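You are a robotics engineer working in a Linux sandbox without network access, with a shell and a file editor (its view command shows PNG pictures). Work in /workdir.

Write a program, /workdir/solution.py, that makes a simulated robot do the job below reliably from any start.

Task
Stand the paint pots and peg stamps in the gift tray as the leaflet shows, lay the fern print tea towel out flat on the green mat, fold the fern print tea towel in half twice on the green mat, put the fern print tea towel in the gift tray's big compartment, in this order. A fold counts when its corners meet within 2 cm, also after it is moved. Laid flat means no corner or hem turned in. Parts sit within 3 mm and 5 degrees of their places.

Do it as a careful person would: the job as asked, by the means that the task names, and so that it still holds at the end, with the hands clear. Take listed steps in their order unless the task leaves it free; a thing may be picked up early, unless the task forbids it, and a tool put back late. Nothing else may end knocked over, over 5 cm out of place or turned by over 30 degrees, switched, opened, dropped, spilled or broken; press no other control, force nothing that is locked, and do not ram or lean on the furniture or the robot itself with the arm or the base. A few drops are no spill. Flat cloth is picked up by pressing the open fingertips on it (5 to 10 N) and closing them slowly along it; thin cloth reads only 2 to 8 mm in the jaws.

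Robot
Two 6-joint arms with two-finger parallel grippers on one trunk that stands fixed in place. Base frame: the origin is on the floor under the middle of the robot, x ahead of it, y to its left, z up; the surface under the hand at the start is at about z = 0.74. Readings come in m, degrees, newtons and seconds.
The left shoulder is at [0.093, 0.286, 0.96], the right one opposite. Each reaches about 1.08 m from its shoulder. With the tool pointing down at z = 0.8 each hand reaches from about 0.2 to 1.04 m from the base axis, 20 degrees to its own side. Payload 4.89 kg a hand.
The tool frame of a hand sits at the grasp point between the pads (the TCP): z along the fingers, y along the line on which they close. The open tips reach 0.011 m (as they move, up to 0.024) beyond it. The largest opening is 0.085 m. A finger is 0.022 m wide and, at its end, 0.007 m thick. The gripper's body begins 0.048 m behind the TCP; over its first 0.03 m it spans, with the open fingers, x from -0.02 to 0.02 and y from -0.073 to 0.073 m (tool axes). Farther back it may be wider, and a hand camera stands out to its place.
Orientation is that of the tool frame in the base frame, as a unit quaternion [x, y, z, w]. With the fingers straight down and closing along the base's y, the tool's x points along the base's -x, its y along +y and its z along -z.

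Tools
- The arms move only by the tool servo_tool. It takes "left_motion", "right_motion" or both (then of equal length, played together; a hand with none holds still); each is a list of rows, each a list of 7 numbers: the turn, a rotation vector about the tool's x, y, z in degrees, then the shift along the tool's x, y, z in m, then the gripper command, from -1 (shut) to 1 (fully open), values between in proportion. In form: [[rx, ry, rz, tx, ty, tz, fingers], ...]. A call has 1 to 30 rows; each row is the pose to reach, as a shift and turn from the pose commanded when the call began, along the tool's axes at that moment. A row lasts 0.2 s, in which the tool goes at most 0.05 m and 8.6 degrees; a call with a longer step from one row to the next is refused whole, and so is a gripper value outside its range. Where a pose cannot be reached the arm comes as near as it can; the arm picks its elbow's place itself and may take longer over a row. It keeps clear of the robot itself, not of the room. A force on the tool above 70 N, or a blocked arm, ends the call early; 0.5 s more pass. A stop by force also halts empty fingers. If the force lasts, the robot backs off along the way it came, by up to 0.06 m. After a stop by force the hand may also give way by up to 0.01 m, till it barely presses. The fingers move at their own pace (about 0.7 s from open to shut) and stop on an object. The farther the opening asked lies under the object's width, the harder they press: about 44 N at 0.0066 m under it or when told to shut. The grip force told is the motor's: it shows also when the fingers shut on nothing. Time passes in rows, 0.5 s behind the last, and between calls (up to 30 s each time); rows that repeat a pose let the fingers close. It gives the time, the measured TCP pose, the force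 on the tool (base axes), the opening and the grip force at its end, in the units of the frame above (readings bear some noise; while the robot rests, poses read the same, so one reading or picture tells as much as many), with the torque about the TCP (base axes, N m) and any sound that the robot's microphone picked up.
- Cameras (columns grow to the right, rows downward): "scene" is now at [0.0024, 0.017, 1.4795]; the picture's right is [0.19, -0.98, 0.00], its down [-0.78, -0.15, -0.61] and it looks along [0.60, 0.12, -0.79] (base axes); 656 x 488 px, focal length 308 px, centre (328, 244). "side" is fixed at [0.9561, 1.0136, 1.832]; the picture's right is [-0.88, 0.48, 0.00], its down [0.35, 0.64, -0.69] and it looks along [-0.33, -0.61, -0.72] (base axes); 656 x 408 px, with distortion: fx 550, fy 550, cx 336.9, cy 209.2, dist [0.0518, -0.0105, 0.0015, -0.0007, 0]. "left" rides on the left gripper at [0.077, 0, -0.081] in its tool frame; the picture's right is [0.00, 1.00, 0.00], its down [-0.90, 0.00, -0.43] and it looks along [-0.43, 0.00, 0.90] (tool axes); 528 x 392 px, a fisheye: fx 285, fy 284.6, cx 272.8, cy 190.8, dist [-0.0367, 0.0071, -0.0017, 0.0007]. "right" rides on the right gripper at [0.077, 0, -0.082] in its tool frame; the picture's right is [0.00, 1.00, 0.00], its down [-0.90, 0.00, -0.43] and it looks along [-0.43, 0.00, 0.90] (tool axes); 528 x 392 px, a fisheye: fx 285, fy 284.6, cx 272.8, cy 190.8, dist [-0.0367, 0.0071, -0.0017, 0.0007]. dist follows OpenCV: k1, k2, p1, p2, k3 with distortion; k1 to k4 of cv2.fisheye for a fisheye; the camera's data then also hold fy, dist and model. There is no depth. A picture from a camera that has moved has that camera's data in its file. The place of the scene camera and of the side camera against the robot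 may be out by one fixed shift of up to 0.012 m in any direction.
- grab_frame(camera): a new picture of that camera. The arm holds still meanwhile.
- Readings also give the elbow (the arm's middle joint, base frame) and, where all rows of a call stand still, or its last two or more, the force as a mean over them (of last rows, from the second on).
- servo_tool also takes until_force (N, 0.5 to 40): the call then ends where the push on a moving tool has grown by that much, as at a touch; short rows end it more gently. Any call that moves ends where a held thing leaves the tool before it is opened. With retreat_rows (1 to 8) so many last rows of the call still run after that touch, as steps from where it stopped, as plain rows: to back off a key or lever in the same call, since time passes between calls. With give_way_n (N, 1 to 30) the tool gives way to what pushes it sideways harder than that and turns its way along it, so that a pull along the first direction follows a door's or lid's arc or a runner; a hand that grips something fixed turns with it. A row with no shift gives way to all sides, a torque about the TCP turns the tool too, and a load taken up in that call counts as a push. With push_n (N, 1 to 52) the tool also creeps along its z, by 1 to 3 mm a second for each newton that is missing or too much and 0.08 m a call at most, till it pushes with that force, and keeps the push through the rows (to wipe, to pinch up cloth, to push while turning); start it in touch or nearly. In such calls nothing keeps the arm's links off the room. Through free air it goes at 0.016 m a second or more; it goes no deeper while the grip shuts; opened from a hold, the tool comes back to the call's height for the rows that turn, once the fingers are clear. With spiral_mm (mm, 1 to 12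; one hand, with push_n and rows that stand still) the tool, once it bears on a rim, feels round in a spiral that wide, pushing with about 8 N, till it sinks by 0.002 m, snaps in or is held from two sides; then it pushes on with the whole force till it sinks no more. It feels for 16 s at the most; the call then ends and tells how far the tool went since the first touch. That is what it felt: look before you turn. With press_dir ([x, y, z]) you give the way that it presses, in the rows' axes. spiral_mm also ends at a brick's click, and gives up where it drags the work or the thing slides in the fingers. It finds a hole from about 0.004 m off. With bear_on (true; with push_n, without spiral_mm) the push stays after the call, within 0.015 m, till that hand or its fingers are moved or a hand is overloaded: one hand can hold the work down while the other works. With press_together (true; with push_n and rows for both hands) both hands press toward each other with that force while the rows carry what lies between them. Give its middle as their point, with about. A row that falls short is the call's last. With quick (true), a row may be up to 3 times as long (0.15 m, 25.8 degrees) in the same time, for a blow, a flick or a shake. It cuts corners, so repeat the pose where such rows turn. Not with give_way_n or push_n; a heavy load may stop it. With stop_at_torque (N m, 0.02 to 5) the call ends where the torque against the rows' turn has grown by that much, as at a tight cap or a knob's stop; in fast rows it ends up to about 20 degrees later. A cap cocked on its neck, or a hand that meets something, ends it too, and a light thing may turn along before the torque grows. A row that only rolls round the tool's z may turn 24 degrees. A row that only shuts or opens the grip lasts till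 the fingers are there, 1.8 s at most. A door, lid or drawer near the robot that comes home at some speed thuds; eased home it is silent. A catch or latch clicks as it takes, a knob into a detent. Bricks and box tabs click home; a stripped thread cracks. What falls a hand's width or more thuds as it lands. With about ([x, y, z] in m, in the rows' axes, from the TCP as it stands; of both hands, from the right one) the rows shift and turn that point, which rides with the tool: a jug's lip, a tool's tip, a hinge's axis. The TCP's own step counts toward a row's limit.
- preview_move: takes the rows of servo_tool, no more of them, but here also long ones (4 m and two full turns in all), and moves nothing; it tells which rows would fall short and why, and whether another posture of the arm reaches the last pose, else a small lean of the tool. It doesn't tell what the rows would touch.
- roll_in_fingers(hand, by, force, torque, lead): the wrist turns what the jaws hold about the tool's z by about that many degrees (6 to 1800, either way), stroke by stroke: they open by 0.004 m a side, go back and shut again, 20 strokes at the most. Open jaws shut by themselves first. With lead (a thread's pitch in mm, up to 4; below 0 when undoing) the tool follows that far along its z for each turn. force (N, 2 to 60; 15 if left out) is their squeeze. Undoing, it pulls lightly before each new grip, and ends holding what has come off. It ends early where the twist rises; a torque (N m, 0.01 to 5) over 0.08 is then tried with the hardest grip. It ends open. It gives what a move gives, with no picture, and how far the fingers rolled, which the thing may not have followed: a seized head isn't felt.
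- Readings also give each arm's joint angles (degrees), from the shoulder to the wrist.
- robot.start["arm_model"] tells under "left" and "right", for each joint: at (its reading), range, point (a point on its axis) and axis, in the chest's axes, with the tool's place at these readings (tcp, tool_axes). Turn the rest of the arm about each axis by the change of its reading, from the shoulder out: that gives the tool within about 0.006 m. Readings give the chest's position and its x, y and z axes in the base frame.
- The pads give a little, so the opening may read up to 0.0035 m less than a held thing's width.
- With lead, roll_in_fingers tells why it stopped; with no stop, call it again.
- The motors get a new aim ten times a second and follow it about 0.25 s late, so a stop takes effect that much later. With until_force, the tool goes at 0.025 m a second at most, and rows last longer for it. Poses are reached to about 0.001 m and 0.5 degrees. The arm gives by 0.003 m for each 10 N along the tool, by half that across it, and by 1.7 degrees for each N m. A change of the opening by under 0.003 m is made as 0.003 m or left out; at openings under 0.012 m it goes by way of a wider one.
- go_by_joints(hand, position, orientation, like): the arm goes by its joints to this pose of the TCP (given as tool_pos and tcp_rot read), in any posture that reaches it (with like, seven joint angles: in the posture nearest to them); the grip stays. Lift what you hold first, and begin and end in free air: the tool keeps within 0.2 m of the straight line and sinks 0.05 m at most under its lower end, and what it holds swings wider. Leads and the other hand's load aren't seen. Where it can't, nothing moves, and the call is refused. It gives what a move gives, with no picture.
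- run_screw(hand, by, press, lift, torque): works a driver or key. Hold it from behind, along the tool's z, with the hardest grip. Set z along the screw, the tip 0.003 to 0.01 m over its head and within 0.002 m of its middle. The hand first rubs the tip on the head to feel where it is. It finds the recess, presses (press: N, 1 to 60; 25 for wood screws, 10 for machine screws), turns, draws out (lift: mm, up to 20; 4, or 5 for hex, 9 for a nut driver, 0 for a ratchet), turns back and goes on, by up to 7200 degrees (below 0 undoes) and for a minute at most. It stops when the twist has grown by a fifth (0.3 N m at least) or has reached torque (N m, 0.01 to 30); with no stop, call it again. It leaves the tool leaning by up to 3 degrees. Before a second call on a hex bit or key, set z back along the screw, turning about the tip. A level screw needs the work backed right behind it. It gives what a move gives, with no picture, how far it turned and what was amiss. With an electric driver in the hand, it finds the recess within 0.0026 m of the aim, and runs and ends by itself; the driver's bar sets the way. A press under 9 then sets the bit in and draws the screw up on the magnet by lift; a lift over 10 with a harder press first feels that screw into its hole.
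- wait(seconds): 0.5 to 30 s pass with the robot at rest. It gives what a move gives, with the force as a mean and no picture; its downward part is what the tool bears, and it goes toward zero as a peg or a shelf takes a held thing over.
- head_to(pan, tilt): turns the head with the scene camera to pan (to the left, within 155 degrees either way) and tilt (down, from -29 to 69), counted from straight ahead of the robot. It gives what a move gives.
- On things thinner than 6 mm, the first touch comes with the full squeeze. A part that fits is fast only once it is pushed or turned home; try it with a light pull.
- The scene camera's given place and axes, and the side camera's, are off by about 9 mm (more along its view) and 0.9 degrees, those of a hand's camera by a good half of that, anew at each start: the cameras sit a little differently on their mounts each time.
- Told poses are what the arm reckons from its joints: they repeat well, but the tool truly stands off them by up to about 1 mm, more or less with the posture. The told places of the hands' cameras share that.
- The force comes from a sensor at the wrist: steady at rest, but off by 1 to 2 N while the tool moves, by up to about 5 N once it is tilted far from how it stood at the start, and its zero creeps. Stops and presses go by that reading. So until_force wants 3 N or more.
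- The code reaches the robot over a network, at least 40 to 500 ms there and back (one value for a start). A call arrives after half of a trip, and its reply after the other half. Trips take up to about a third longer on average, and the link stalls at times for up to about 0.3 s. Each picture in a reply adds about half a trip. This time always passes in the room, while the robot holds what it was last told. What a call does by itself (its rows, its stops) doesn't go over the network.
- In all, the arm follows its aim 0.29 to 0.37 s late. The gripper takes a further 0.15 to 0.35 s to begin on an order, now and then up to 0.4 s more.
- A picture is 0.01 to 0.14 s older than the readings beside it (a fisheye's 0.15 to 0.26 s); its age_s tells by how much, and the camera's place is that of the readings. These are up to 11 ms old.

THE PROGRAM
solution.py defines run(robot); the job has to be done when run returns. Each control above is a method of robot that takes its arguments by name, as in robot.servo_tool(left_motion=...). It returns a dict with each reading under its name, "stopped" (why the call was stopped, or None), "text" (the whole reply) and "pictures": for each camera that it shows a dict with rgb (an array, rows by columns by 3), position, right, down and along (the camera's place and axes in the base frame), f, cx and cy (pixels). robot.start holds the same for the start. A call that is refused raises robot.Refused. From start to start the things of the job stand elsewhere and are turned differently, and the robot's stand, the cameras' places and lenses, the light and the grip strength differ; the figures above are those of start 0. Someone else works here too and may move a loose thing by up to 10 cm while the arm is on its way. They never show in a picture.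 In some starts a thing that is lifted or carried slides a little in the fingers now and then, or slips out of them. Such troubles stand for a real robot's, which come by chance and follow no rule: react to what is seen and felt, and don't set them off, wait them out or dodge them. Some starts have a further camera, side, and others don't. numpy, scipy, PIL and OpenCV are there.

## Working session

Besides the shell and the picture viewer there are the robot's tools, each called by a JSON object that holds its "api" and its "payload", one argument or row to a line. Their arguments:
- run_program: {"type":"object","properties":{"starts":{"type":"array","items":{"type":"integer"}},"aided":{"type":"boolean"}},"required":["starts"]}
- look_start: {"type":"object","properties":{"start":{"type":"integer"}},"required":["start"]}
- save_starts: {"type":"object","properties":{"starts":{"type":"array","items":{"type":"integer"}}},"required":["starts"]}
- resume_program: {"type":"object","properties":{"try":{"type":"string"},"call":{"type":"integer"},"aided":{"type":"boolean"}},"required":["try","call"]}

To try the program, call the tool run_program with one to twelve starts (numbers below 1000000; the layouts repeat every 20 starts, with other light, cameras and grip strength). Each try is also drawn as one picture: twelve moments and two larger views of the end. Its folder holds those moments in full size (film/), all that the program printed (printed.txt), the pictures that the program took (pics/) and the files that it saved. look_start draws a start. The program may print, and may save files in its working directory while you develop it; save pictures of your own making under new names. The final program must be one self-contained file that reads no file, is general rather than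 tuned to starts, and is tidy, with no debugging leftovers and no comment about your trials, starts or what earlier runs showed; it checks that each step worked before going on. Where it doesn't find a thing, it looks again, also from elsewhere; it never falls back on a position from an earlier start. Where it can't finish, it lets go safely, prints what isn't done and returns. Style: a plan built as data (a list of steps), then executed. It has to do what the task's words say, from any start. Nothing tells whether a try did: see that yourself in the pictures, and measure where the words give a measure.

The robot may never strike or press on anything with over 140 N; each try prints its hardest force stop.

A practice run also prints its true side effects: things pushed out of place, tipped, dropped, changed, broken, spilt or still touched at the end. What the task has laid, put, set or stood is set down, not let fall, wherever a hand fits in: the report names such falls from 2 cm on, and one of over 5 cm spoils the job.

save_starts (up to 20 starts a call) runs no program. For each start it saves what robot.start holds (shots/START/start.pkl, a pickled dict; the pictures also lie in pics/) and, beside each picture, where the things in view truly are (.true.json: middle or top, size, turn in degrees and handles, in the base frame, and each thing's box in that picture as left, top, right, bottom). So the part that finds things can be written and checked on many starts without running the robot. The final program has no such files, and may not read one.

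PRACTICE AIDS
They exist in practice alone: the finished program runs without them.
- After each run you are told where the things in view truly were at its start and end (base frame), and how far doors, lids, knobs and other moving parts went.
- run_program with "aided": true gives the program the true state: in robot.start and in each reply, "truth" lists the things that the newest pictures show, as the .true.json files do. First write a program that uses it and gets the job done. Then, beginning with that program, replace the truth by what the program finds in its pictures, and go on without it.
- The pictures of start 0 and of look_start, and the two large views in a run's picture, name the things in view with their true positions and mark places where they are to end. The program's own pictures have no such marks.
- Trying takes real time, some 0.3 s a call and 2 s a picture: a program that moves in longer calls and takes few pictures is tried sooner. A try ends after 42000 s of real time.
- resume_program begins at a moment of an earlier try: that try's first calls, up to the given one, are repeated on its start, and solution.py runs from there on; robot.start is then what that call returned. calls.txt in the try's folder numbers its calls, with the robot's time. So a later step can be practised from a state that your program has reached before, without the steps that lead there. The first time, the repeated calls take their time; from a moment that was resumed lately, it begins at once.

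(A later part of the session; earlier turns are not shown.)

```bash
cd /workdir; cat src/k_spread.py src/l_fold.py src/z_dev.py src/z_dev2.py; cat exp/r7.py exp/t4.py
```

```text
# ---------------------------------------------------------------- spreading the towel

class Spreader:
    """Goes hand over hand from corner to corner, till it lays the towel out by the two ends of a long hem."""

    def __init__(self, cloth):
        self.cloth, self.mat = cloth, cloth.bench.mat
        self.chance = np.random.default_rng(0)
        self.last_hem = 0

    def is_whole(self, points):
        """Whether four points span the whole towel, on the mat."""
        sides = np.sort(np.linalg.norm(points - np.roll(points, 1, 0), axis=1))
        return (sides > np.array([SHORT, SHORT, LONG, LONG]) - 0.013).all() and (np.abs(self.mat.local(points)) < self.mat.half).all()

    def is_flat(self, outline):
        """Whether no hem or corner is turned in."""
        corners = [outline.corner_near(point) for point in outline.frame()]
        return (outline.area > 0.96 * LONG * SHORT and max(c.flaw for c in corners) < 1.6
                and self.is_whole(outline.frame()) and self.is_whole(np.array([c.tip for c in corners])))

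    def grip_at(self, outline, corner, toward):
        """A pinch at a corner, if it can be along the edge that runs most nearly toward a point; and how nearly."""
        chord = unit(toward - corner.tip)
        way = max((1, -1), key=lambda w: corner.edges[w] @ chord)
        for grip in (Grip.at_corner(corner, way), Grip.at_corner(corner, -way)):
            if corner.flaw < 4 and outline.chart.lookup(outline.mask, grip.spot - 0.004 * grip.inward):
                return grip, grip.along @ chord
        return Grip(corner.tip + 0.034 * corner.inward, left_of(corner.inward), corner.inward, centred=True), 0.0

    def doubt(self, corner):
        """The cost of relying on a corner; chance keeps a choice that fails from being made again and again."""
        return min(corner.flaw, 4) + self.chance.uniform(0, 0.4)

    def hems(self, outline):
        """Yields (cost, pinches by hand, True) for the long hems of a towel that is nearly open."""
        frame = outline.frame()
        for first, last in zip(frame, np.roll(frame, -1, 0)):
            along, ends = unit(last - first), [outline.corner_near(first), outline.corner_near(last)]
            if distance(first, last) > LONG - 0.08 and all(distance(c.tip, end) < 0.04 for c, end in zip(ends, (first, last))):
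                grips = [Grip(end + way * (SPAN + BRINK) * along + INSET * left_of(along), way * along, left_of(along))
                         for way, end in ((1, first), (-1, last))]
                grips = [grip if corner.flaw > 1.5 else self.grip_at(outline, corner, grip.spot)[0] for grip, corner in zip(grips, ends)]
                trusted = np.sign(along[1]) == self.last_hem and not self.is_whole(frame)
                yield sum(map(self.doubt, ends)) - 10 - 2 * trusted, dict(zip(HANDS, grips[::1 if along[1] < 0 else -1])), True

    def openings(self, outline):
        """Yields (cost, pinches by hand, whether they are a long hem's ends) with both hands free."""
        if outline.area > 0.78 * LONG * SHORT:
            yield from self.hems(outline)
        for corner in outline.corners:
            grip = self.grip_at(outline, corner, outline.centre)[0]
            for hand in HANDS:
                across = SIDE[hand] * self.mat.local(grip.spot)[1] < 0
                yield 4 + self.doubt(corner) - 8 * distance(corner.tip, outline.centre) + across, {hand: grip}, False

    def sequels(self, outline, holder):
        """Yields the like for the free hand, while the other one holds on."""
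        anchor = self.cloth.tips(holder)
        for corner in outline.corners:
            grip, aligned = self.grip_at(outline, corner, anchor[:2])
            length = distance(at(corner.tip, TABLE), anchor)
            by_hem = aligned > 0.92 and abs(length - LONG + 0.045) < 0.05 and corner.flaw < 3.5 and anchor[2] < TABLE + 0.05
            if distance(grip.spot, anchor[:2]) > 0.2 and SIDE[holder] * (anchor[1] - grip.spot[1]) > 0.1:
                yield self.doubt(corner) - 3 * by_hem - 14 * min(length, LONG + 0.03), {OTHER[holder]: grip}, by_hem

    def advance(self):
        """Looks, and takes the next step; tells whether the towel lies flat."""
        cloth = self.cloth
        holder, outline = next(iter(cloth.held), None), cloth.look()
        if holder is None and self.is_flat(outline):
            return True
        options = sorted(self.sequels(outline, holder) if holder else self.openings(outline), key=lambda option: option[0])
        for _, grips, by_hem in options:
            spots = {h: grips[h].spot if h in grips else cloth.tips(h)[:2] for h in HANDS}
            for grip in grips.values():
                grip.yaw = wrap(heading(spots["left"] - spots["right"]) - 90) if holder or by_hem else 0.0
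            if all(cloth.stance(hand, grip) is not None for hand, grip in grips.items()):
                self.take(grips, by_hem, spots["left"] - spots["right"])
                return False
        raise Trouble("no corner of the towel is within reach")

    def take(self, grips, by_hem, bar):
        """Makes the pinches, and lays the towel as suits them; the new grip is kept, unless the towel should be flat."""
        cloth, (keeper, grip) = self.cloth, list(grips.items())[-1]
        if len(grips) + len(cloth.held) == 1:
            cloth.bench.park(OTHER[keeper])
            cloth.pinch(grips)
            return cloth.trail(keeper, grip.inward + grip.along * (not grip.centred))
        cloth.pinch(grips)
        cloth.hoist()
        away = 1 if left_of(bar) @ grip.inward > 0 else -1
        if cloth.spread() < 0.28:
            cloth.release(OTHER[keeper])
            return cloth.trail(keeper, [0, -SIDE[keeper]])
        if by_hem and cloth.spread() < LONG - 0.03:
            cloth.lay_out(away)
            self.last_hem = away
            return cloth.smooth_out({h: SIDE[h] * unit(cloth.bar()) for h in HANDS}, SPAN)
        # Hung by a diagonal it comes down in two flaps; this way round, the one with the keeper's long hem lies on top.
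        cloth.lay_out(-away)
        return cloth.release(OTHER[keeper])

    def spread(self):
        for _ in range(SPREAD_STEPS):
            try:
                if self.advance():
                    return
            except Trouble as trouble:
                print(f"{trouble}; looking again")
                self.cloth.put_down()
        raise Trouble("the towel doesn't lie flat")
# ---------------------------------------------------------------- folding the towel and putting it in the tray

class Folder:
    """Folds by pinching up both ends of the middle line, lifting, and laying the hanging halves down together."""

    def __init__(self, cloth):
        self.cloth, self.rig, self.bench, self.mat = cloth, cloth.rig, cloth.bench, cloth.bench.mat
        self.to_crease = None

    def middle_line(self, way):
        """The ends of the middle line that lies most nearly along a way, first the one behind; and the length across."""
        frame = self.cloth.outline.frame()
        middles = (frame + np.roll(frame, -1, 0)) / 2
        k = max(range(4), key=lambda n: unit(middles[n - 2] - middles[n]) @ way)
        return middles[k], middles[k - 2], distance(middles[k - 1], middles[k - 3])

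    def halve(self, grips, across, way, end):
        cloth, span = self.cloth, grips["left"].span
        cloth.pinch(grips)
        depth, spread = (across - span) / 2, cloth.spread()
        cloth.swing(cloth.middle(), depth + 0.03)
        cloth.stretch(spread + 0.015)
        cloth.lay(way, depth, end, LONG_RUN)
        cloth.swing(end + 0.004 * way, 0.008, step=0.01)
        cloth.release(*HANDS, opening=0.026)

    def first(self):
        """Brings the short hems together."""
        mat = self.mat
        near, far, across = self.middle_line(direction(mat.yaw))
        along = unit(far - near)
        ends = [Grip(end + way * (INSET + 0.003) * along, left_of(along), way * along, centred=True) for way, end in ((1, near), (-1, far))]
        hand = max(HANDS, key=lambda h: -distance(far, self.rig.arms[h].points[0][:2]))
        way = self.to_crease = SIDE[hand] * left_of(along)
        self.halve({hand: ends[1], OTHER[hand]: ends[0]}, across, way, mat.point([-0.012, 0.0]) + 0.15 * way)

    def second(self):
        """Brings the long hems together."""
        mat = self.mat
        right, left, across = self.middle_line(direction(mat.yaw + 90))
        along = unit(left - right)
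        grips = {hand: Grip(end - SIDE[hand] * 0.022 * along, left_of(along), -SIDE[hand] * along, True, -90.0 * SIDE[hand], 0.07)
                 for hand, end in (("left", left), ("right", right))}
        self.halve(grips, across, left_of(along), mat.point([-0.09, 0.06]))

    def stow(self):
        """Takes the folded towel by its first crease, and lays it along the big compartment."""
        cloth, tray, span, margin = self.cloth, self.bench.tray, 0.06, 0.04
        hems, crease, _ = self.middle_line(self.to_crease)
        outward, length = unit(crease - hems), distance(crease, hems)
        self.bench.park("right")
        cloth.pinch({"left": Grip(crease - margin * outward, outward, -outward, True, span=span)})
        depth, yaw = length - margin - span / 2, swivel(self.rig.aim["left"][1])
        angle = min((wrap(tray.yaw + k - heading(outward)) for k in (0, 180)), key=lambda a: abs(yaw + a))
        way = direction(heading(outward) + angle)
        end = tray.point(COMPARTMENT) + (depth - length / 2) * way
        cloth.swing(cloth.middle()[:2] - 0.5 * depth * outward, 0.6 * depth, step=0.02)
        cloth.swing(cloth.middle()[:2] - 0.3 * depth * outward, depth + 0.1, step=0.02)
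        cloth.swing(end - (depth + 0.045) * way, depth + 0.1, angle)
        cloth.lay(way, depth, end, OVER_RIM, TRAY_FLOOR - TABLE + 0.006)
        cloth.smooth_out({"left": way}, span, TRAY_FLOOR + 0.005)
# ======== development hooks
import json as _json, time as _time, pickle as _pickle
np.set_printoptions(precision=1, suppress=True, linewidth=200)
_log = open('log.txt', 'w')
TRUTH = {}
_state = dict(n=0, calls=0, t0=_time.time())
def log(*a):
    print(f"[{_state.get('t', 0):6.1f} c{_state['calls']}]", *a, file=_log, flush=True)
class Spy:
    def __init__(self, robot):
        self._r = robot; self.start = robot.start; self.Refused = robot.Refused; self.note(robot.start)
    def note(self, rep):
        tr = rep.get('truth') or []
        for t in (tr['things'] if isinstance(tr, dict) else tr): TRUTH[t['name']] = t
        if 't' in rep: _state['t'] = rep['t']
    def __getattr__(self, name):
        f = getattr(self._r, name)
        def call(**k):
            rep = f(**k); _state['calls'] += 1; self.note(rep); self.last = rep
            if rep.get('stopped') or 'spiral_mm' in k or 'ound' in rep.get('text', ''):
                hands = [h for h in HANDS if h + '_motion' in k]
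                log('   stop:', str(rep.get('stopped')).split('; the commanded')[0].replace('the force on the tool changed by as much as was asked', 'touch')[:300], [l for l in rep['text'].split('\n') if 'ound' in l or 'spiral' in l or 'felt' in l][:2] if not rep.get('stopped') else '',
                    *[(np.round(rep[h + '_tool_pos'], 4).tolist(), rep[h + '_wrist_force'], rep[h + '_grip_width']) for h in hands])
            return rep
        return call
_picture = Rig.picture
def _spy_picture(self, hand):
    p = _picture(self, hand); d = self.robot.last['pictures'][hand]
    _state['n'] += 1; name = f"p{_state['n']:03d}_{hand}"; p.name = name
    cv2.imwrite(name + '.png', p.rgb[..., ::-1])
    j = {k: (v.tolist() if hasattr(v, 'tolist') else v) for k, v in d.items() if k != 'rgb'}
    j.update(tcp=self.pose(hand)[0].tolist(), tcp_axes=self.pose(hand)[1].tolist(), width=self.width(hand), mount=self.mount[hand].tolist(), balance=self.balance[hand].tolist(), truth=TRUTH)
    _json.dump(j, open(name + '.json', 'w')); log('   pic', name)
    return p
Rig.picture = _spy_picture
def true_of(name):
    for n, t in TRUTH.items():
        if n.split()[0] == name.split()[0] and n.split()[-1] == name.split()[-1]: return t
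def show(v):
    if isinstance(v, Part):
        t = true_of(v.name); e = f" err {(v.centre - t['centre']) * 1000} tilt {t['tilt']}" if t else ''
        return f"<{v.name} {'L%d' % heading(v.axis) if v.lying else 'S' if v.axis[2] > 0 else 'UPSIDE'} {np.round(v.centre * 1000)}{e}>"
    if isinstance(v, Picture): return getattr(v, 'name', 'pic')
    if isinstance(v, np.ndarray): return str(v * 1000) if v.ndim == 1 and v.size < 7 else f'arr{v.shape}'
    if isinstance(v, (list, tuple)): return '(' + ', '.join(show(x) for x in v[:8]) + ')'
    if isinstance(v, float): return f'{v:.4g}'
    return str(v)[:100] if isinstance(v, (str, int, bool, np.bool_, type(None), dict)) else type(v).__name__
def trace(cls, *names):
    for n in names:
        def wrapper(self, *a, _f=getattr(cls, n), _n=n, **k):
            log(_n, show(a))
            try: r = _f(self, *a, **k)
            except Trouble as e: log(_n, 'TROUBLE', e); raise
            if r is not None: log('  ', _n, '->', show(r))
            return r
        setattr(cls, n, wrapper)
def draw_outline(o, pictures, name, marks=()):
    ims = [o.chart.view(p, p.rgb, TABLE) for p in pictures]
    im = np.ascontiguousarray(ims[0][..., ::-1]).copy()
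    clear = o.chart.view(pictures[0], pictures[0].clear.astype(np.float32), TABLE) > 0.99
    for p, i in list(zip(pictures, ims))[1:]:
        c = o.chart.view(p, p.clear.astype(np.float32), TABLE) > 0.99
        im[c & ~clear] = i[..., ::-1][c & ~clear]; clear |= c
    im = np.ascontiguousarray(im.transpose(1, 0, 2)[::-1, ::-1]); H, W = im.shape[:2]
    def px(p):
        c = o.chart.index(p); return int(round(W - 1 - c[1])), int(round(H - 1 - c[0]))
    for p, h in zip(o.points, o.heights):
        cv2.circle(im, px(p), 1, (255, 0, 0) if h < 0.004 else (0, 255, 255) if h < 0.008 else (0, 128, 255) if h < 0.015 else (0, 0, 255), -1)
    for c in o.corners:
        if c.flaw < 5:
            cv2.circle(im, px(c.tip), 3, (255, 0, 255), -1)
            cv2.putText(im, f'{c.flaw:.1f}', px(c.tip - 0.012 * c.inward), 0, 0.5, (255, 255, 255), 1, cv2.LINE_AA)
    t = TRUTH.get('fern print tea towel')
    for k, c in enumerate(t['own_corners'] if t else []):
        cv2.drawMarker(im, px(np.array(c[:2])), (0, 0, 0), cv2.MARKER_TILTED_CROSS, 9, 1)
        cv2.putText(im, f"{'abcd'[k]}{(c[2] - .74) * 1000:.0f}", px(np.array(c[:2]) + [-0.012, 0]), 0, 0.45, (0, 0, 160), 1, cv2.LINE_AA)
    for m in marks: cv2.drawMarker(im, px(m), (0, 0, 255), cv2.MARKER_CROSS, 12, 2)
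    cv2.putText(im, f'area {o.area / LONG / SHORT:.2f}', (W - 110, 14), 0, 0.5, (0, 0, 0), 1, cv2.LINE_AA)
    cv2.imwrite(name, im)
def towel_truth():
    t = TRUTH.get('fern print tea towel')
    if not t: return ''
    C = np.array(t['own_corners'])
    return f"T {np.round(C * 1000).astype(int).tolist()} open {t['lies_open']} top {t['top_z']} sides {np.round(np.linalg.norm(C - np.roll(C, -1, 0), axis=1) * 1000).astype(int).tolist()}"
_outline_init = Outline.__init__
def _spy_outline(self, pictures, mat):
    _outline_init(self, pictures, mat); _state['o'] = _state.get('o', 0) + 1; _state['outline'] = self
    name = f"o{_state['o']:02d}"; draw_outline(self, pictures, name + '.png')
    _json.dump(dict(pics=[p.name for p in pictures], mat=[mat.centre.tolist(), mat.yaw, mat.half.tolist()]), open(name + '.json', 'w'))
    log(name, f'area {self.area / LONG / SHORT:.2f}', [round(c.flaw, 1) for c in self.corners[:4]], np.round(np.array(cv2.minAreaRect(self.points.astype(np.float32))[1]) * 1000), towel_truth())
Outline.__init__ = _spy_outline
trace(Cloth, 'trail', 'lay_out', 'smooth_out', 'put_down')
_shift = Outline.shift
def _spy_shift(self, *a):
    r = _shift(self, *a); log('   shift', None if r is None else r * 1000); return r
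Outline.shift = _spy_shift
def nearest_corner(rig, hand):
    t = TRUTH.get('fern print tea towel')
    if not t: return ''
    p, a = rig.pose(hand); C = (np.array(t['own_corners']) - p) @ a * 1000 - [0, 0, 23.5]; k = np.linalg.norm(C, axis=1).argmin()
    return f"{'abcd'[k]} {C[k].round().astype(int).tolist()}"
_pinch = Cloth.pinch
def _spy_pinch(self, grips):
    name = f"o{_state['o']:02d}.png"; im = cv2.imread(name); o = _state['outline']; H, W = im.shape[:2]
    def px(p):
        c = o.chart.index(p); return int(round(W - 1 - c[1])), int(round(H - 1 - c[0]))
    for hand, grip in grips.items():
        for s in (-1, 1):
            m = grip.start + s * (grip.span / 2 + 0.003) * grip.along
            cv2.line(im, px(m - 0.011 * left_of(grip.along)), px(m + 0.011 * left_of(grip.along)), (0, 160, 0) if hand == 'left' else (160, 0, 160), 3)
    cv2.imwrite(name, im); t = _state['t']
    try: _pinch(self, grips)
    finally:
        if TRUTH: self.rig.picture(sorted(grips)[0])
        for hand, grip in grips.items(): log('pinch', hand, grip.spot * 1000, 'yaw %.0f' % yaw_of(self.rig.aim[hand][1]), 'tilt %.0f' % np.degrees(np.arccos(min(1, -self.rig.aim[hand][1][2, 2]))), 'w', self.rig.width(hand), 'took %.0f' % (_state['t'] - t), nearest_corner(self.rig, hand))
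Cloth.pinch = _spy_pinch
_stretch = Cloth.stretch
def _spy_stretch(self, longest):
    d = distance(self.tips('left'), self.tips('right')); _stretch(self, longest)
    log('stretch %.3f -> %.3f of %.3f' % (d, distance(self.tips('left'), self.tips('right')), longest), [self.rig.width(h) for h in HANDS], [nearest_corner(self.rig, h) for h in HANDS] if TRUTH and snap(self.rig) is None else '')
Cloth.stretch = _spy_stretch
_check = Cloth.check
def _spy_check(self, stopped):
    try: _check(self, stopped)
    except Trouble as e: log('   CHECK', e, {h: (self.rig.width(h), (self.rig.pose(h)[0] * 1000).round().tolist()) for h in self.held}, str(stopped)[:80]); raise
Cloth.check = _spy_check
def guarded(f):
    def run(robot):
        import traceback
        try: f(robot)
        except Exception: log(traceback.format_exc()); print('CRASH', traceback.format_exc().strip().split('\n')[-1])
        print('t', _state.get('t'), 'real', round(_time.time() - _state['t0']))
    return run
def snap(rig, cam='scene', note=None):
    rgb = rig.robot.grab_frame(camera=cam)['pictures'][cam]['rgb']; _state['s'] = _state.get('s', 0) + 1
    cv2.imwrite(f"s{_state['s']:02d}.png", np.ascontiguousarray(rgb[..., ::-1]))
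    if note is not None: log(f"s{_state['s']:02d}", note, towel_truth())
def fold_truth():
    t = TRUTH.get('fern print tea towel')
    if not t: return ''
    C = np.array(t['own_corners']); d = lambda i, j: int(round(distance(C[i], C[j]) * 1000))
    return f"ab {d(0, 1)} cd {d(2, 3)} bc {d(1, 2)} da {d(3, 0)} ac {d(0, 2)} bd {d(1, 3)}"
SPREAD_STEPS = 9

def corners():
    return np.array(TRUTH['fern print tea towel']['own_corners'])
def edge_pinch(cloth, hand, edge, inward, span, force, drop, gap=0.004, share_outer=1.0):
    rig = cloth.rig; inward = unit(inward)
    axes = tool(wrap(heading(inward) + 90, 180))
    axes = Rotation.from_rotvec(at(left_of(inward), 0) * -np.arctan2(drop, span + 0.007)).as_matrix() @ axes
    start = edge + (span / 2 - gap) * inward
    place = cloth.touching(start, axes, span)
    rig.go(hand, (place + 0.07 * UP, axes, span), (place + 0.03 * UP,), rest=1)
    rig.go(hand, (place,), step=0.005, until_force=5)
    rig.go(hand, (None,), rest=1, push_n=force); z0 = rig.pose(hand)[0][2] - place[2]
    snap(rig, hand, 'pressed z %.1f' % (z0 * 1000))
    for half in ((0.25, 0.5), (0.75, 1.0)):
        poses = []; p0 = rig.aim[hand][0]
        for k, share in enumerate(half):
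            poses += [(None, None, span * (1 - share)), (p0 + at((k + 1) * 0.25 * span / 2 * inward * share_outer, 0.0),)]
        rig.go(hand, *poses, push_n=force)
        snap(rig, hand, 'closing w %.4f' % rig.width(hand))
    cloth.held.add(hand)

@guarded
def run(robot):
    name, bench, rig, cloth = resumed(robot)
    cloth.look(); f = Folder(cloth)
    hems, crease, _ = f.middle_line(np.array([0, 1.0])); outward = unit(crease - hems)
    edge_pinch(cloth, 'left', crease, -outward, 0.065, 9, 0.004)
    depth = 0.16
    def sw(*a, **k):
        cloth.swing(*a, **k); snap(rig, 'left', 'w %s %s' % (rig.width('left'), fold_truth())); snap(rig, 'scene')
    sw(cloth.middle()[:2] - 0.3 * depth * outward, 0.6 * depth, step=0.02)
    sw(cloth.middle()[:2] - 0.3 * depth * outward, depth + 0.06, step=0.02, rest=3)
    end = bench.mat.point([-0.03, 0.1])
    for drag, laid in ((0.05, -0.03), (0.035, 0.005), (0.01, 0.05)): sw(end - (depth - laid + drag) * outward, depth - laid, step=0.02)
    sw(end, 0.028, step=0.02, rest=1)
    cloth.smooth_out({'left': outward}, 0.06, TABLE + 0.005)
    cloth.look(); log(fold_truth())

@guarded
def run(robot):
    global BRINK
    bench = Bench(Spy(robot)); cloth = Cloth(bench)
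    bench.get_bearings(); log('mat', bench.mat.centre * 1000, bench.mat.yaw, bench.mat.half * 1000)
    robot.head_to(pan=0, tilt=42); _state['calls'] += 1
    try:
        Spreader(cloth).spread(); print('flat')
        f = Folder(cloth)
        f.first(); cloth.look(); log('FOLD1', fold_truth(), cloth.outline.frame() * 1000); print(fold_truth())
        f.second(); cloth.look(); log('FOLD2', fold_truth(), cloth.outline.frame() * 1000); print(fold_truth())
    except Trouble as e: print(e)
```

```bash
cd /workdir; cat src/d_mat.py src/e_parts.py
```

```text
# ---------------------------------------------------------------- the mat, and the hand cameras' true mounts

MAT_TINT = np.array([0.66, 1.0, 0.79])  # red, green and blue of the mat in white light


@functools.lru_cache(maxsize=8)
def blurred(picture, sigma):
    return cv2.GaussianBlur(picture.rgb.astype(np.float32), (0, 0), sigma)


def smooth(picture, sigma=0.8):
    return blurred(picture, sigma) * picture.balance.astype(np.float32)


def is_mat(colour):
    red, green, blue = np.moveaxis(colour, -1, 0)
    return (green > 25) & (red < 0.86 * green) & (red > 0.42 * green) & (blue < 0.97 * green) & (blue > 0.62 * green)


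def is_wood(colour):
    red, green, blue = np.moveaxis(colour, -1, 0)
    return (green > 50) & (red > 1.03 * green) & (red < 1.35 * green) & (blue < 0.88 * green) & (blue > 0.55 * green)


class Chart:
    """A square grid on the table, on which pictures are seen from above."""

    def __init__(self, centre, half, cell):
        self.cell = cell
        self.origin = np.asarray(centre, float)[:2] - half
        columns, rows = np.ceil(2 * np.broadcast_to(half, 2) / cell).astype(int)
        self.points = self.point(np.stack(np.meshgrid(np.arange(columns), np.arange(rows)), -1))

    def point(self, cells):
        return self.origin + np.asarray(cells) * self.cell

    def index(self, points):
        return (np.asarray(points)[..., :2] - self.origin) / self.cell

    def view(self, picture, image, z):
        return picture.sample(image, picture.project(at(self.points, z)))

    def lookup(self, image, points):
        column, row = np.moveaxis(np.round(self.index(points)).astype(int), -1, 0)
        return image[np.clip(row, 0, image.shape[0] - 1), np.clip(column, 0, image.shape[1] - 1)]


def disc(radius):
    return cv2.getStructuringElement(cv2.MORPH_ELLIPSE, (2 * int(round(radius)) + 1,) * 2)


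def opened(mask, radius):
    return cv2.morphologyEx(mask.astype(np.uint8), cv2.MORPH_OPEN, disc(radius)) > 0


def closed(mask, radius):
    return cv2.morphologyEx(mask.astype(np.uint8), cv2.MORPH_CLOSE, disc(radius)) > 0


def largest(mask):
    labels, count = ndimage.label(mask)
    return labels == 1 + np.argmax(np.bincount(labels.ravel())[1:]) if count else mask


def find_edges(picture, image, points, outward, reach):
    """Pixels of the steepest rise of image along outward, within reach pixels of the points; also the ways."""
    pixels = picture.project(points)
    ways = picture.project(points + 0.001 * outward) - pixels
    ways /= np.maximum(np.linalg.norm(ways, axis=1, keepdims=True), 1e-9)
    steps = np.arange(-reach - 1, reach + 1.01, 0.5)
    profiles = picture.sample(image, pixels[:, None] + steps[:, None] * ways[:, None])
    slopes = profiles[:, 4:] - profiles[:, :-4]
    best, row = np.clip(slopes.argmax(1), 1, slopes.shape[1] - 2), np.arange(len(points))
    before, peak, after = slopes[row, best - 1], slopes[row, best], slopes[row, best + 1]
    shift = np.clip(0.5 * (before - after) / np.minimum(before - 2 * peak + after, -1e-6), -1, 1)
    return pixels + (steps[best + 2] + 0.5 * shift)[:, None] * ways, ways, peak


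class Mat:
    """The green mat: its middle, turn, half sizes and height."""

    def __init__(self, centre, yaw, half, z):
        self.centre, self.yaw, self.half, self.z = np.array(centre, float), float(yaw), np.array(half, float), z

    def point(self, local):
        return self.centre + np.asarray(local, float) @ turn("z", self.yaw)[:2, :2].T

    def local(self, points):
        return (np.asarray(points, float)[..., :2] - self.centre) @ turn("z", self.yaw)[:2, :2]

    def border(self):
        """Points along the four sides, with each one's outward normal in the mat's own axes."""
        normals = np.repeat([[1, 0], [-1, 0], [0, 1], [0, -1]], 50, axis=0)
        along = np.tile(np.linspace(-0.96, 0.96, 50), 4)[:, None] * np.abs(normals[:, ::-1])
        return self.point((normals + along) * self.half), normals


def sight_mat(pictures):
    """The mat, roughly, or None."""
    chart = Chart([0.7, 0.0], np.array([0.5, 0.7]), 0.004)
    green = np.any([is_mat(chart.view(p, smooth(p), TABLE)) for p in pictures], axis=0)
    green = largest(opened(closed(green, 1), 3))
    if green.sum() * chart.cell ** 2 < 0.05:
        return None
    centre, size, yaw = cv2.minAreaRect(chart.points[green].astype(np.float32))
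    return Mat(centre, wrap(yaw, 90), np.roll(size, int(round(yaw / 90))) / 2, TABLE)


def white_balance(pictures, mat):
    grid = np.stack(np.meshgrid(*[np.linspace(-0.95, 0.95, 40)] * 2), -1) * mat.half
    colours = np.concatenate([p.sample(smooth(p), p.project(at(mat.point(grid), mat.z))).reshape(-1, 3) / p.balance
                              for p in pictures])
    colours = colours[is_mat(colours)]
    return MAT_TINT / np.median(colours / colours[:, 1:2], axis=0)


def calibrate(views, mat):
    """Fits the mat and both cameras' mounts to the mat's edges in views, a list of pictures for each hand."""
    spread = np.tile([0.004] * 3 + [0.007] * 3, 2)
    state = np.r_[np.zeros(12), mat.centre, np.radians(mat.yaw), mat.half]
    height = mat.z

    def settle(values):
        for k, hand in enumerate(HANDS):
            for picture in views[hand]:
                picture.remount(values[6 * k:6 * k + 6])
        return Mat(values[12:14], np.degrees(values[14]), values[15:17], height)

    def misfit(values, found):
        model = settle(values)
        gaps = [((model.local(p.on_plane(pixels, model.z)) * normals).sum(1) - np.abs(normals) @ model.half) * weights
                for p, pixels, normals, weights in found]
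        return np.concatenate(gaps + [values[:12] / spread * 0.5])

    images = {id(p): smooth(p) for hand in HANDS for p in views[hand]}
    for reach in (24, 8, 3):
        mat, found = settle(state), []
        points, normals = mat.border()
        outward = at(mat.point(normals) - mat.centre, 0.0)
        for p in views["left"] + views["right"]:
            image = images[id(p)]
            pixels, ways, rise = find_edges(p, np.ascontiguousarray(image[..., 0]), at(points, mat.z), outward, reach)
            good = (rise > 12) & is_mat(p.sample(image, pixels - 4 * ways)) & is_wood(p.sample(image, pixels + 4 * ways))
            scale = np.linalg.norm(p.project(at(points, mat.z) + 0.001 * outward) - p.project(at(points, mat.z)), axis=1)
            found.append((p, pixels[good], normals[good], 1000 * scale[good]))
        fit = least_squares(misfit, state, args=(found,), loss="soft_l1", f_scale=0.1 * reach, x_scale=0.005)
        state = fit.x
    mat = settle(state)
    return mat, {hand: state[6 * k:6 * k + 6] for k, hand in enumerate(HANDS)}, float(np.median(np.abs(fit.fun)))


# ---------------------------------------------------------------- finding the pots and stamps

POT = (0.0177, 0.0448)  # radius and height
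STAMP = (0.0146, 0.0438)
BOARD = 0.009  # thickness of the board that the parts stand on
SEAM = 0.0115  # from a pot's middle to the seam of its lid

# size, hue, hue range and least saturation; black has no hue
PARTS = {
    "teal pot": (POT, 175, 14, 0.38), "yellow pot": (POT, 43, 9, 0.6), "pink pot": (POT, 339, 13, 0.4),
    "blue pot": (POT, 229, 18, 0.3), "green stamp": (STAMP, 103, 18, 0.33), "red stamp": (STAMP, 5, 9, 0.52),
    "black stamp": (STAMP, None, None, None)}
RING = np.array([direction(a) for a in range(0, 360, 10)])


class Part:
    """A pot or stamp as a cylinder; axis points from its foot to its top, and sunk is how much a hole hides."""

    def __init__(self, name, centre, axis=UP, sunk=0.0):
        self.name, self.centre, self.axis, self.sunk = name, np.array(centre, float), unit(axis), sunk
        self.radius, self.height = PARTS[name][0]
        self.lying = abs(self.axis[2]) < 0.5
        self.rise = self.radius if self.lying else self.height / 2

    def shifted(self, change):
        """The part after a shift (x, y, z) and a turn on the table (radians)."""
        return Part(self.name, self.centre + change[:3], turn("z", np.degrees(change[3])) @ self.axis, self.sunk)

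    def spokes(self):
        side = unit(np.cross(self.axis, UP if self.lying else [1.0, 0.0, 0.0]))
        return RING[:, :1] * side + RING[:, 1:] * np.cross(self.axis, side)

    def outline(self, picture):
        """The silhouette as a convex polygon of pixels."""
        rim = self.centre + self.radius * self.spokes()
        lift = self.axis * self.height / 2
        return cv2.convexHull(picture.project(np.r_[rim + lift, rim - lift + self.sunk * self.axis]).astype(np.float32))[:, 0]

    def contour(self, picture):
        """Points of the surface that lie on the silhouette, with their outward normals."""
        spokes, to_camera = self.spokes(), picture.place - self.centre
        facing = spokes @ to_camera > self.radius
        points, normals = [], []
        for end in (1,) if self.sunk else (-1, 1):
            keep = facing != (end * self.axis @ to_camera > self.height / 2)
            rim = self.centre + end * self.axis * self.height / 2 + self.radius * spokes[keep]
            normal = np.cross(np.cross(self.axis, spokes[keep]), rim - picture.place)
            normal *= np.sign((normal * (rim - self.centre)).sum(1) + 1e-12)[:, None]
            points.append(rim)
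            normals.append(normal / np.linalg.norm(normal, axis=1, keepdims=True))
        across = to_camera - self.axis * (self.axis @ to_camera)
        cosine = self.radius / max(np.linalg.norm(across), 1e-9)
        for side in (-1, 1) if cosine < 0.7 else ():
            spoke = cosine * unit(across) + side * np.sqrt(1 - cosine ** 2) * np.cross(self.axis, unit(across))
            steps = np.linspace(1.3 * self.sunk - 0.42 * self.height, 0.42 * self.height, 10)
            points.append(self.centre + self.radius * spoke + steps[:, None] * self.axis)
            normals.append(np.tile(spoke, (10, 1)))
        return np.concatenate(points), np.concatenate(normals)


def colour_votes(picture, name):
    """Per pixel: 1 for the part's colour, about 0 for a like colour, a label or what is hidden, less for the rest."""
    hue, saturation, value = np.moveaxis(cv2.cvtColor(smooth(picture) / 255, cv2.COLOR_RGB2HSV), -1, 0)
    _, middle, spread, least = PARTS[name]
    if middle is None:
        span = picture.focal[0] / (picture.place[2] - TABLE - 0.04)
        around = cv2.morphologyEx(value, cv2.MORPH_CLOSE, np.ones((int(0.04 * span) | 1,) * 2))
        dots = value > 0.04 + 1.4 * cv2.morphologyEx(value, cv2.MORPH_OPEN, disc(0.0035 * span))
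        face = cv2.dilate(opened(closed(dots, 0.006 * span), 0.005 * span).astype(np.uint8), disc(0.004 * span)) > 0
        grey = saturation * (value + 0.1) < 0.085 + 0.15 * closed(dots, 0.003 * span)
        own, dark = face & grey, grey * (value < 0.42) * (1 - value / (around + 0.001))
        akin = value < np.minimum(0.25, 0.8 * around)
    else:
        dark = np.zeros_like(value)
        own = (np.abs(wrap(hue - middle)) < spread) & (saturation > least) & (value > 0.07)
        akin = (np.abs(wrap(hue - middle)) < spread + 16) & (saturation > 0.7 * least) & (np.abs(hue - 35) > 17)
        if name == "yellow pot":  # its lid may glare till it is no deeper in colour than the wood, but brighter
            own |= (np.abs(hue - 45) < 7) & (saturation > 0.38) & (value > 1.25 * np.median(value[picture.clear]) + 0.1)
            akin = (np.abs(hue - 38) < 10) & (saturation > least)
    pale = (saturation < 0.2) | (saturation < 0.36) & (np.abs(hue - 40) < 35)
    return np.select([~picture.clear, own, dark > 0.5, dark > 0.3, akin, pale], [0.0, 1.0, 0.8, 0.6, 0.25, -0.2], -0.7).astype(np.float32)


def cover(part, picture, votes):
    """The sum of the votes inside the part's silhouette, and the silhouette's area."""
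    outline = part.outline(picture)
    low = np.maximum(np.floor(outline.min(0)), 0).astype(int)
    patch = votes[low[1]:max(int(outline[:, 1].max()) + 2, 0), low[0]:max(int(outline[:, 0].max()) + 2, 0)]
    if not patch.size:
        return 0.0, 1.0
    inside = cv2.fillConvexPoly(np.zeros(patch.shape, np.uint8), np.round((outline - low) * 16).astype(np.int32), 1, shift=4)
    return float(patch[inside > 0].sum()), cv2.contourArea(outline)


def climb(part, pictures, votes):
    """The nearby pose whose silhouettes take in most of the part's colour."""
    def total(candidate):
        return sum(cover(candidate, p, v)[0] for p, v in zip(pictures, votes))

    best = total(part)
    moves = np.diag([1.0, 1.0, 0.0, 60.0])[[0, 1, 3] if part.lying else [0, 1]]
    for step in (0.006, 0.003, 0.0012):
        for _ in range(6):
            score, candidate = max(((total(c), c) for c in (part.shifted(m * step) for m in np.r_[moves, -moves])),
                                   key=lambda pair: pair[0])
            if score <= best:
                break
            best, part = score, candidate
    return part


def fit_edges(part, pictures, free_height=False):
    """The part fitted to the colour edges round its silhouettes, and the share of the contour that has an edge."""
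    free = np.array([True, True, free_height, part.lying])
    images = [smooth(p, 0.6) for p in pictures]
    share = 0.0
    for reach in (5, 3, 2):
        rows, gaps, count = [], [], 0
        for picture, image in zip(pictures, images):
            points, normals = part.contour(picture)
            pixels = picture.project(points)
            ways = picture.project(points + 0.0001 * normals) - pixels
            scale = np.linalg.norm(ways, axis=1) / 0.0001
            ways /= np.linalg.norm(ways, axis=1, keepdims=True)
            steps = np.arange(-reach - 1, reach + 1.01, 0.5)
            samples = pixels[:, None] + steps[:, None] * ways[:, None]
            seen = picture.sample(picture.clear.astype(np.float32), samples).min(1) > 0.99
            profiles = picture.sample(image, samples)
            slopes = np.linalg.norm((profiles[:, 4:] - profiles[:, :-4]) / (profiles.mean(1, keepdims=True) + 12), axis=2)
            best, row = slopes.argmax(1), np.arange(len(points))
            good = seen & (best > 0) & (best < slopes.shape[1] - 1) & (slopes[row, best] > 0.1)
            near = np.abs(np.arange(slopes.shape[1]) - best[:, None]) <= 2
            weights = np.maximum(slopes - 0.6 * slopes[row, best][:, None], 0) * near + 1e-9
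            gaps.append(((weights * steps[2:-2]).sum(1) / weights.sum(1))[good])
            spin = (np.cross(UP, points - part.centre) * normals).sum(1)
            rows.append((np.c_[normals, spin] * scale[:, None])[good][:, free])
            count += seen.sum()
        rows, gaps = np.concatenate(rows), np.concatenate(gaps)
        if len(gaps) < 15:
            return part, 0.0
        rows = np.c_[rows, np.ones(len(rows))]
        weights, change = np.ones(len(gaps)), np.zeros(4)
        stiffness = np.diag(np.r_[np.array([1e3, 1e3, 1e3, 1.0])[free], 30.0 if not free_height else 1e6])
        for _ in range(8):
            solution = np.linalg.solve(rows.T * weights @ rows + stiffness, rows.T * weights @ gaps)
            weights = 1 / (1 + ((gaps - rows @ solution) / (0.2 * reach)) ** 2)
        change[free] = solution[:-1]
        part, share = part.shifted(change), float((np.abs(gaps - rows @ solution) < 0.8).sum() / count)
    return part, share


def sight_part(name, pictures, levels, known=None):
    """The part's pose from the pictures, or None; levels(spot) lists the (height, sunk) it may rest at there."""
    votes = [colour_votes(p, name) for p in pictures]
    radius, height = PARTS[name][0]
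    seeds, poses = [], []
    for picture, mask in [(p, vote > level) for level in (0.9, 0.7, 0.5) for p, vote in zip(pictures, votes)]:
        count, _, stats, middles = cv2.connectedComponentsWithStats(closed(opened(mask, 1), 4).astype(np.uint8))
        for k in range(1, count):
            spot = picture.on_plane(middles[k], TABLE + 0.025)
            size = stats[k, cv2.CC_STAT_AREA] / cv2.contourArea(Part(name, at(spot, TABLE + 0.025)).outline(picture))
            if 0.08 < size < 2.5 and levels(spot) and all(distance(spot, other) > 0.012 for other in seeds):
                seeds.append(spot)
                poses += [Part(name, at(picture.on_plane(middles[k], z + share * height), z + height / 2), UP, sunk)
                          for z, sunk in levels(spot) for share in (0.5, 1.0)]
                poses += [Part(name, at(spot, levels(spot)[0][0] + radius), at(direction(a), 0.0)) for a in (0, 60, 120)]
    poses = [climb(pose, pictures, votes) for pose in poses] + [pose for pose in poses if not pose.lying]
    poses += [pose.shifted(np.r_[way * pose.axis, 0]) for pose in poses if pose.lying for way in (-0.005, 0.005)]
    clear = [p.clear.astype(np.float32) for p in pictures]

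    def filled(pose):
        seen = [cover(pose, p, c) for p, c in zip(pictures, clear)]
        if max(area / whole for area, whole in seen) < 0.7:
            return 0.0
        return sum(cover(pose, p, v)[0] for p, v in zip(pictures, votes)) / sum(area for area, _ in seen)

    best, found = 0.0, None
    for pose in poses + [known] * (known is not None):
        if filled(pose) > 0.1:
            pose, share = fit_edges(pose, pictures)
            merit = share + 0.5 * filled(pose)
            if share > 0.45 and filled(pose) > 0.15 and merit > best and levels(pose.centre[:2]):
                best, found = merit, pose
    return found


def shows_dots(part, picture):
    """Whether the end of a stamp that faces the camera is the one with the white dots."""
    end = part.axis * np.sign(part.axis @ (picture.place - part.centre))
    points = part.centre + end * part.height / 2 + np.array([0.005, 0.0075, 0.01])[:, None, None] * part.spokes()
    white = picture.sample(smooth(picture, 0.5), picture.project(points)).min(-1) + 10
    return np.percentile(white, 92) > 1.4 * np.percentile(white, 20)


def top_end(part, picture):
    """The part with its axis toward its top: a pot's lid or a stamp's dots."""
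    if part.name.endswith("stamp"):
        way = np.sign(part.axis @ (picture.place - part.centre)) * (1 if shows_dots(part, picture) else -1)
    elif part.lying:
        spokes = part.spokes()
        spokes = spokes[spokes @ unit(picture.place - part.centre) > 0.45]
        steps = np.arange(-0.018, 0.0181, 0.00025)
        points = part.centre + part.radius * spokes[:, None] + steps[:, None] * part.axis
        profile = np.median(np.log(picture.sample(smooth(picture, 0.5), picture.project(points)).max(-1) + 5), axis=0)
        dip = ndimage.grey_closing(profile, size=13) - profile
        way = max((1, -1), key=lambda end: dip[np.abs(steps - end * SEAM) < 0.0018].max())
    else:
        way = 1
    return Part(part.name, part.centre, way * part.axis, part.sunk)
```

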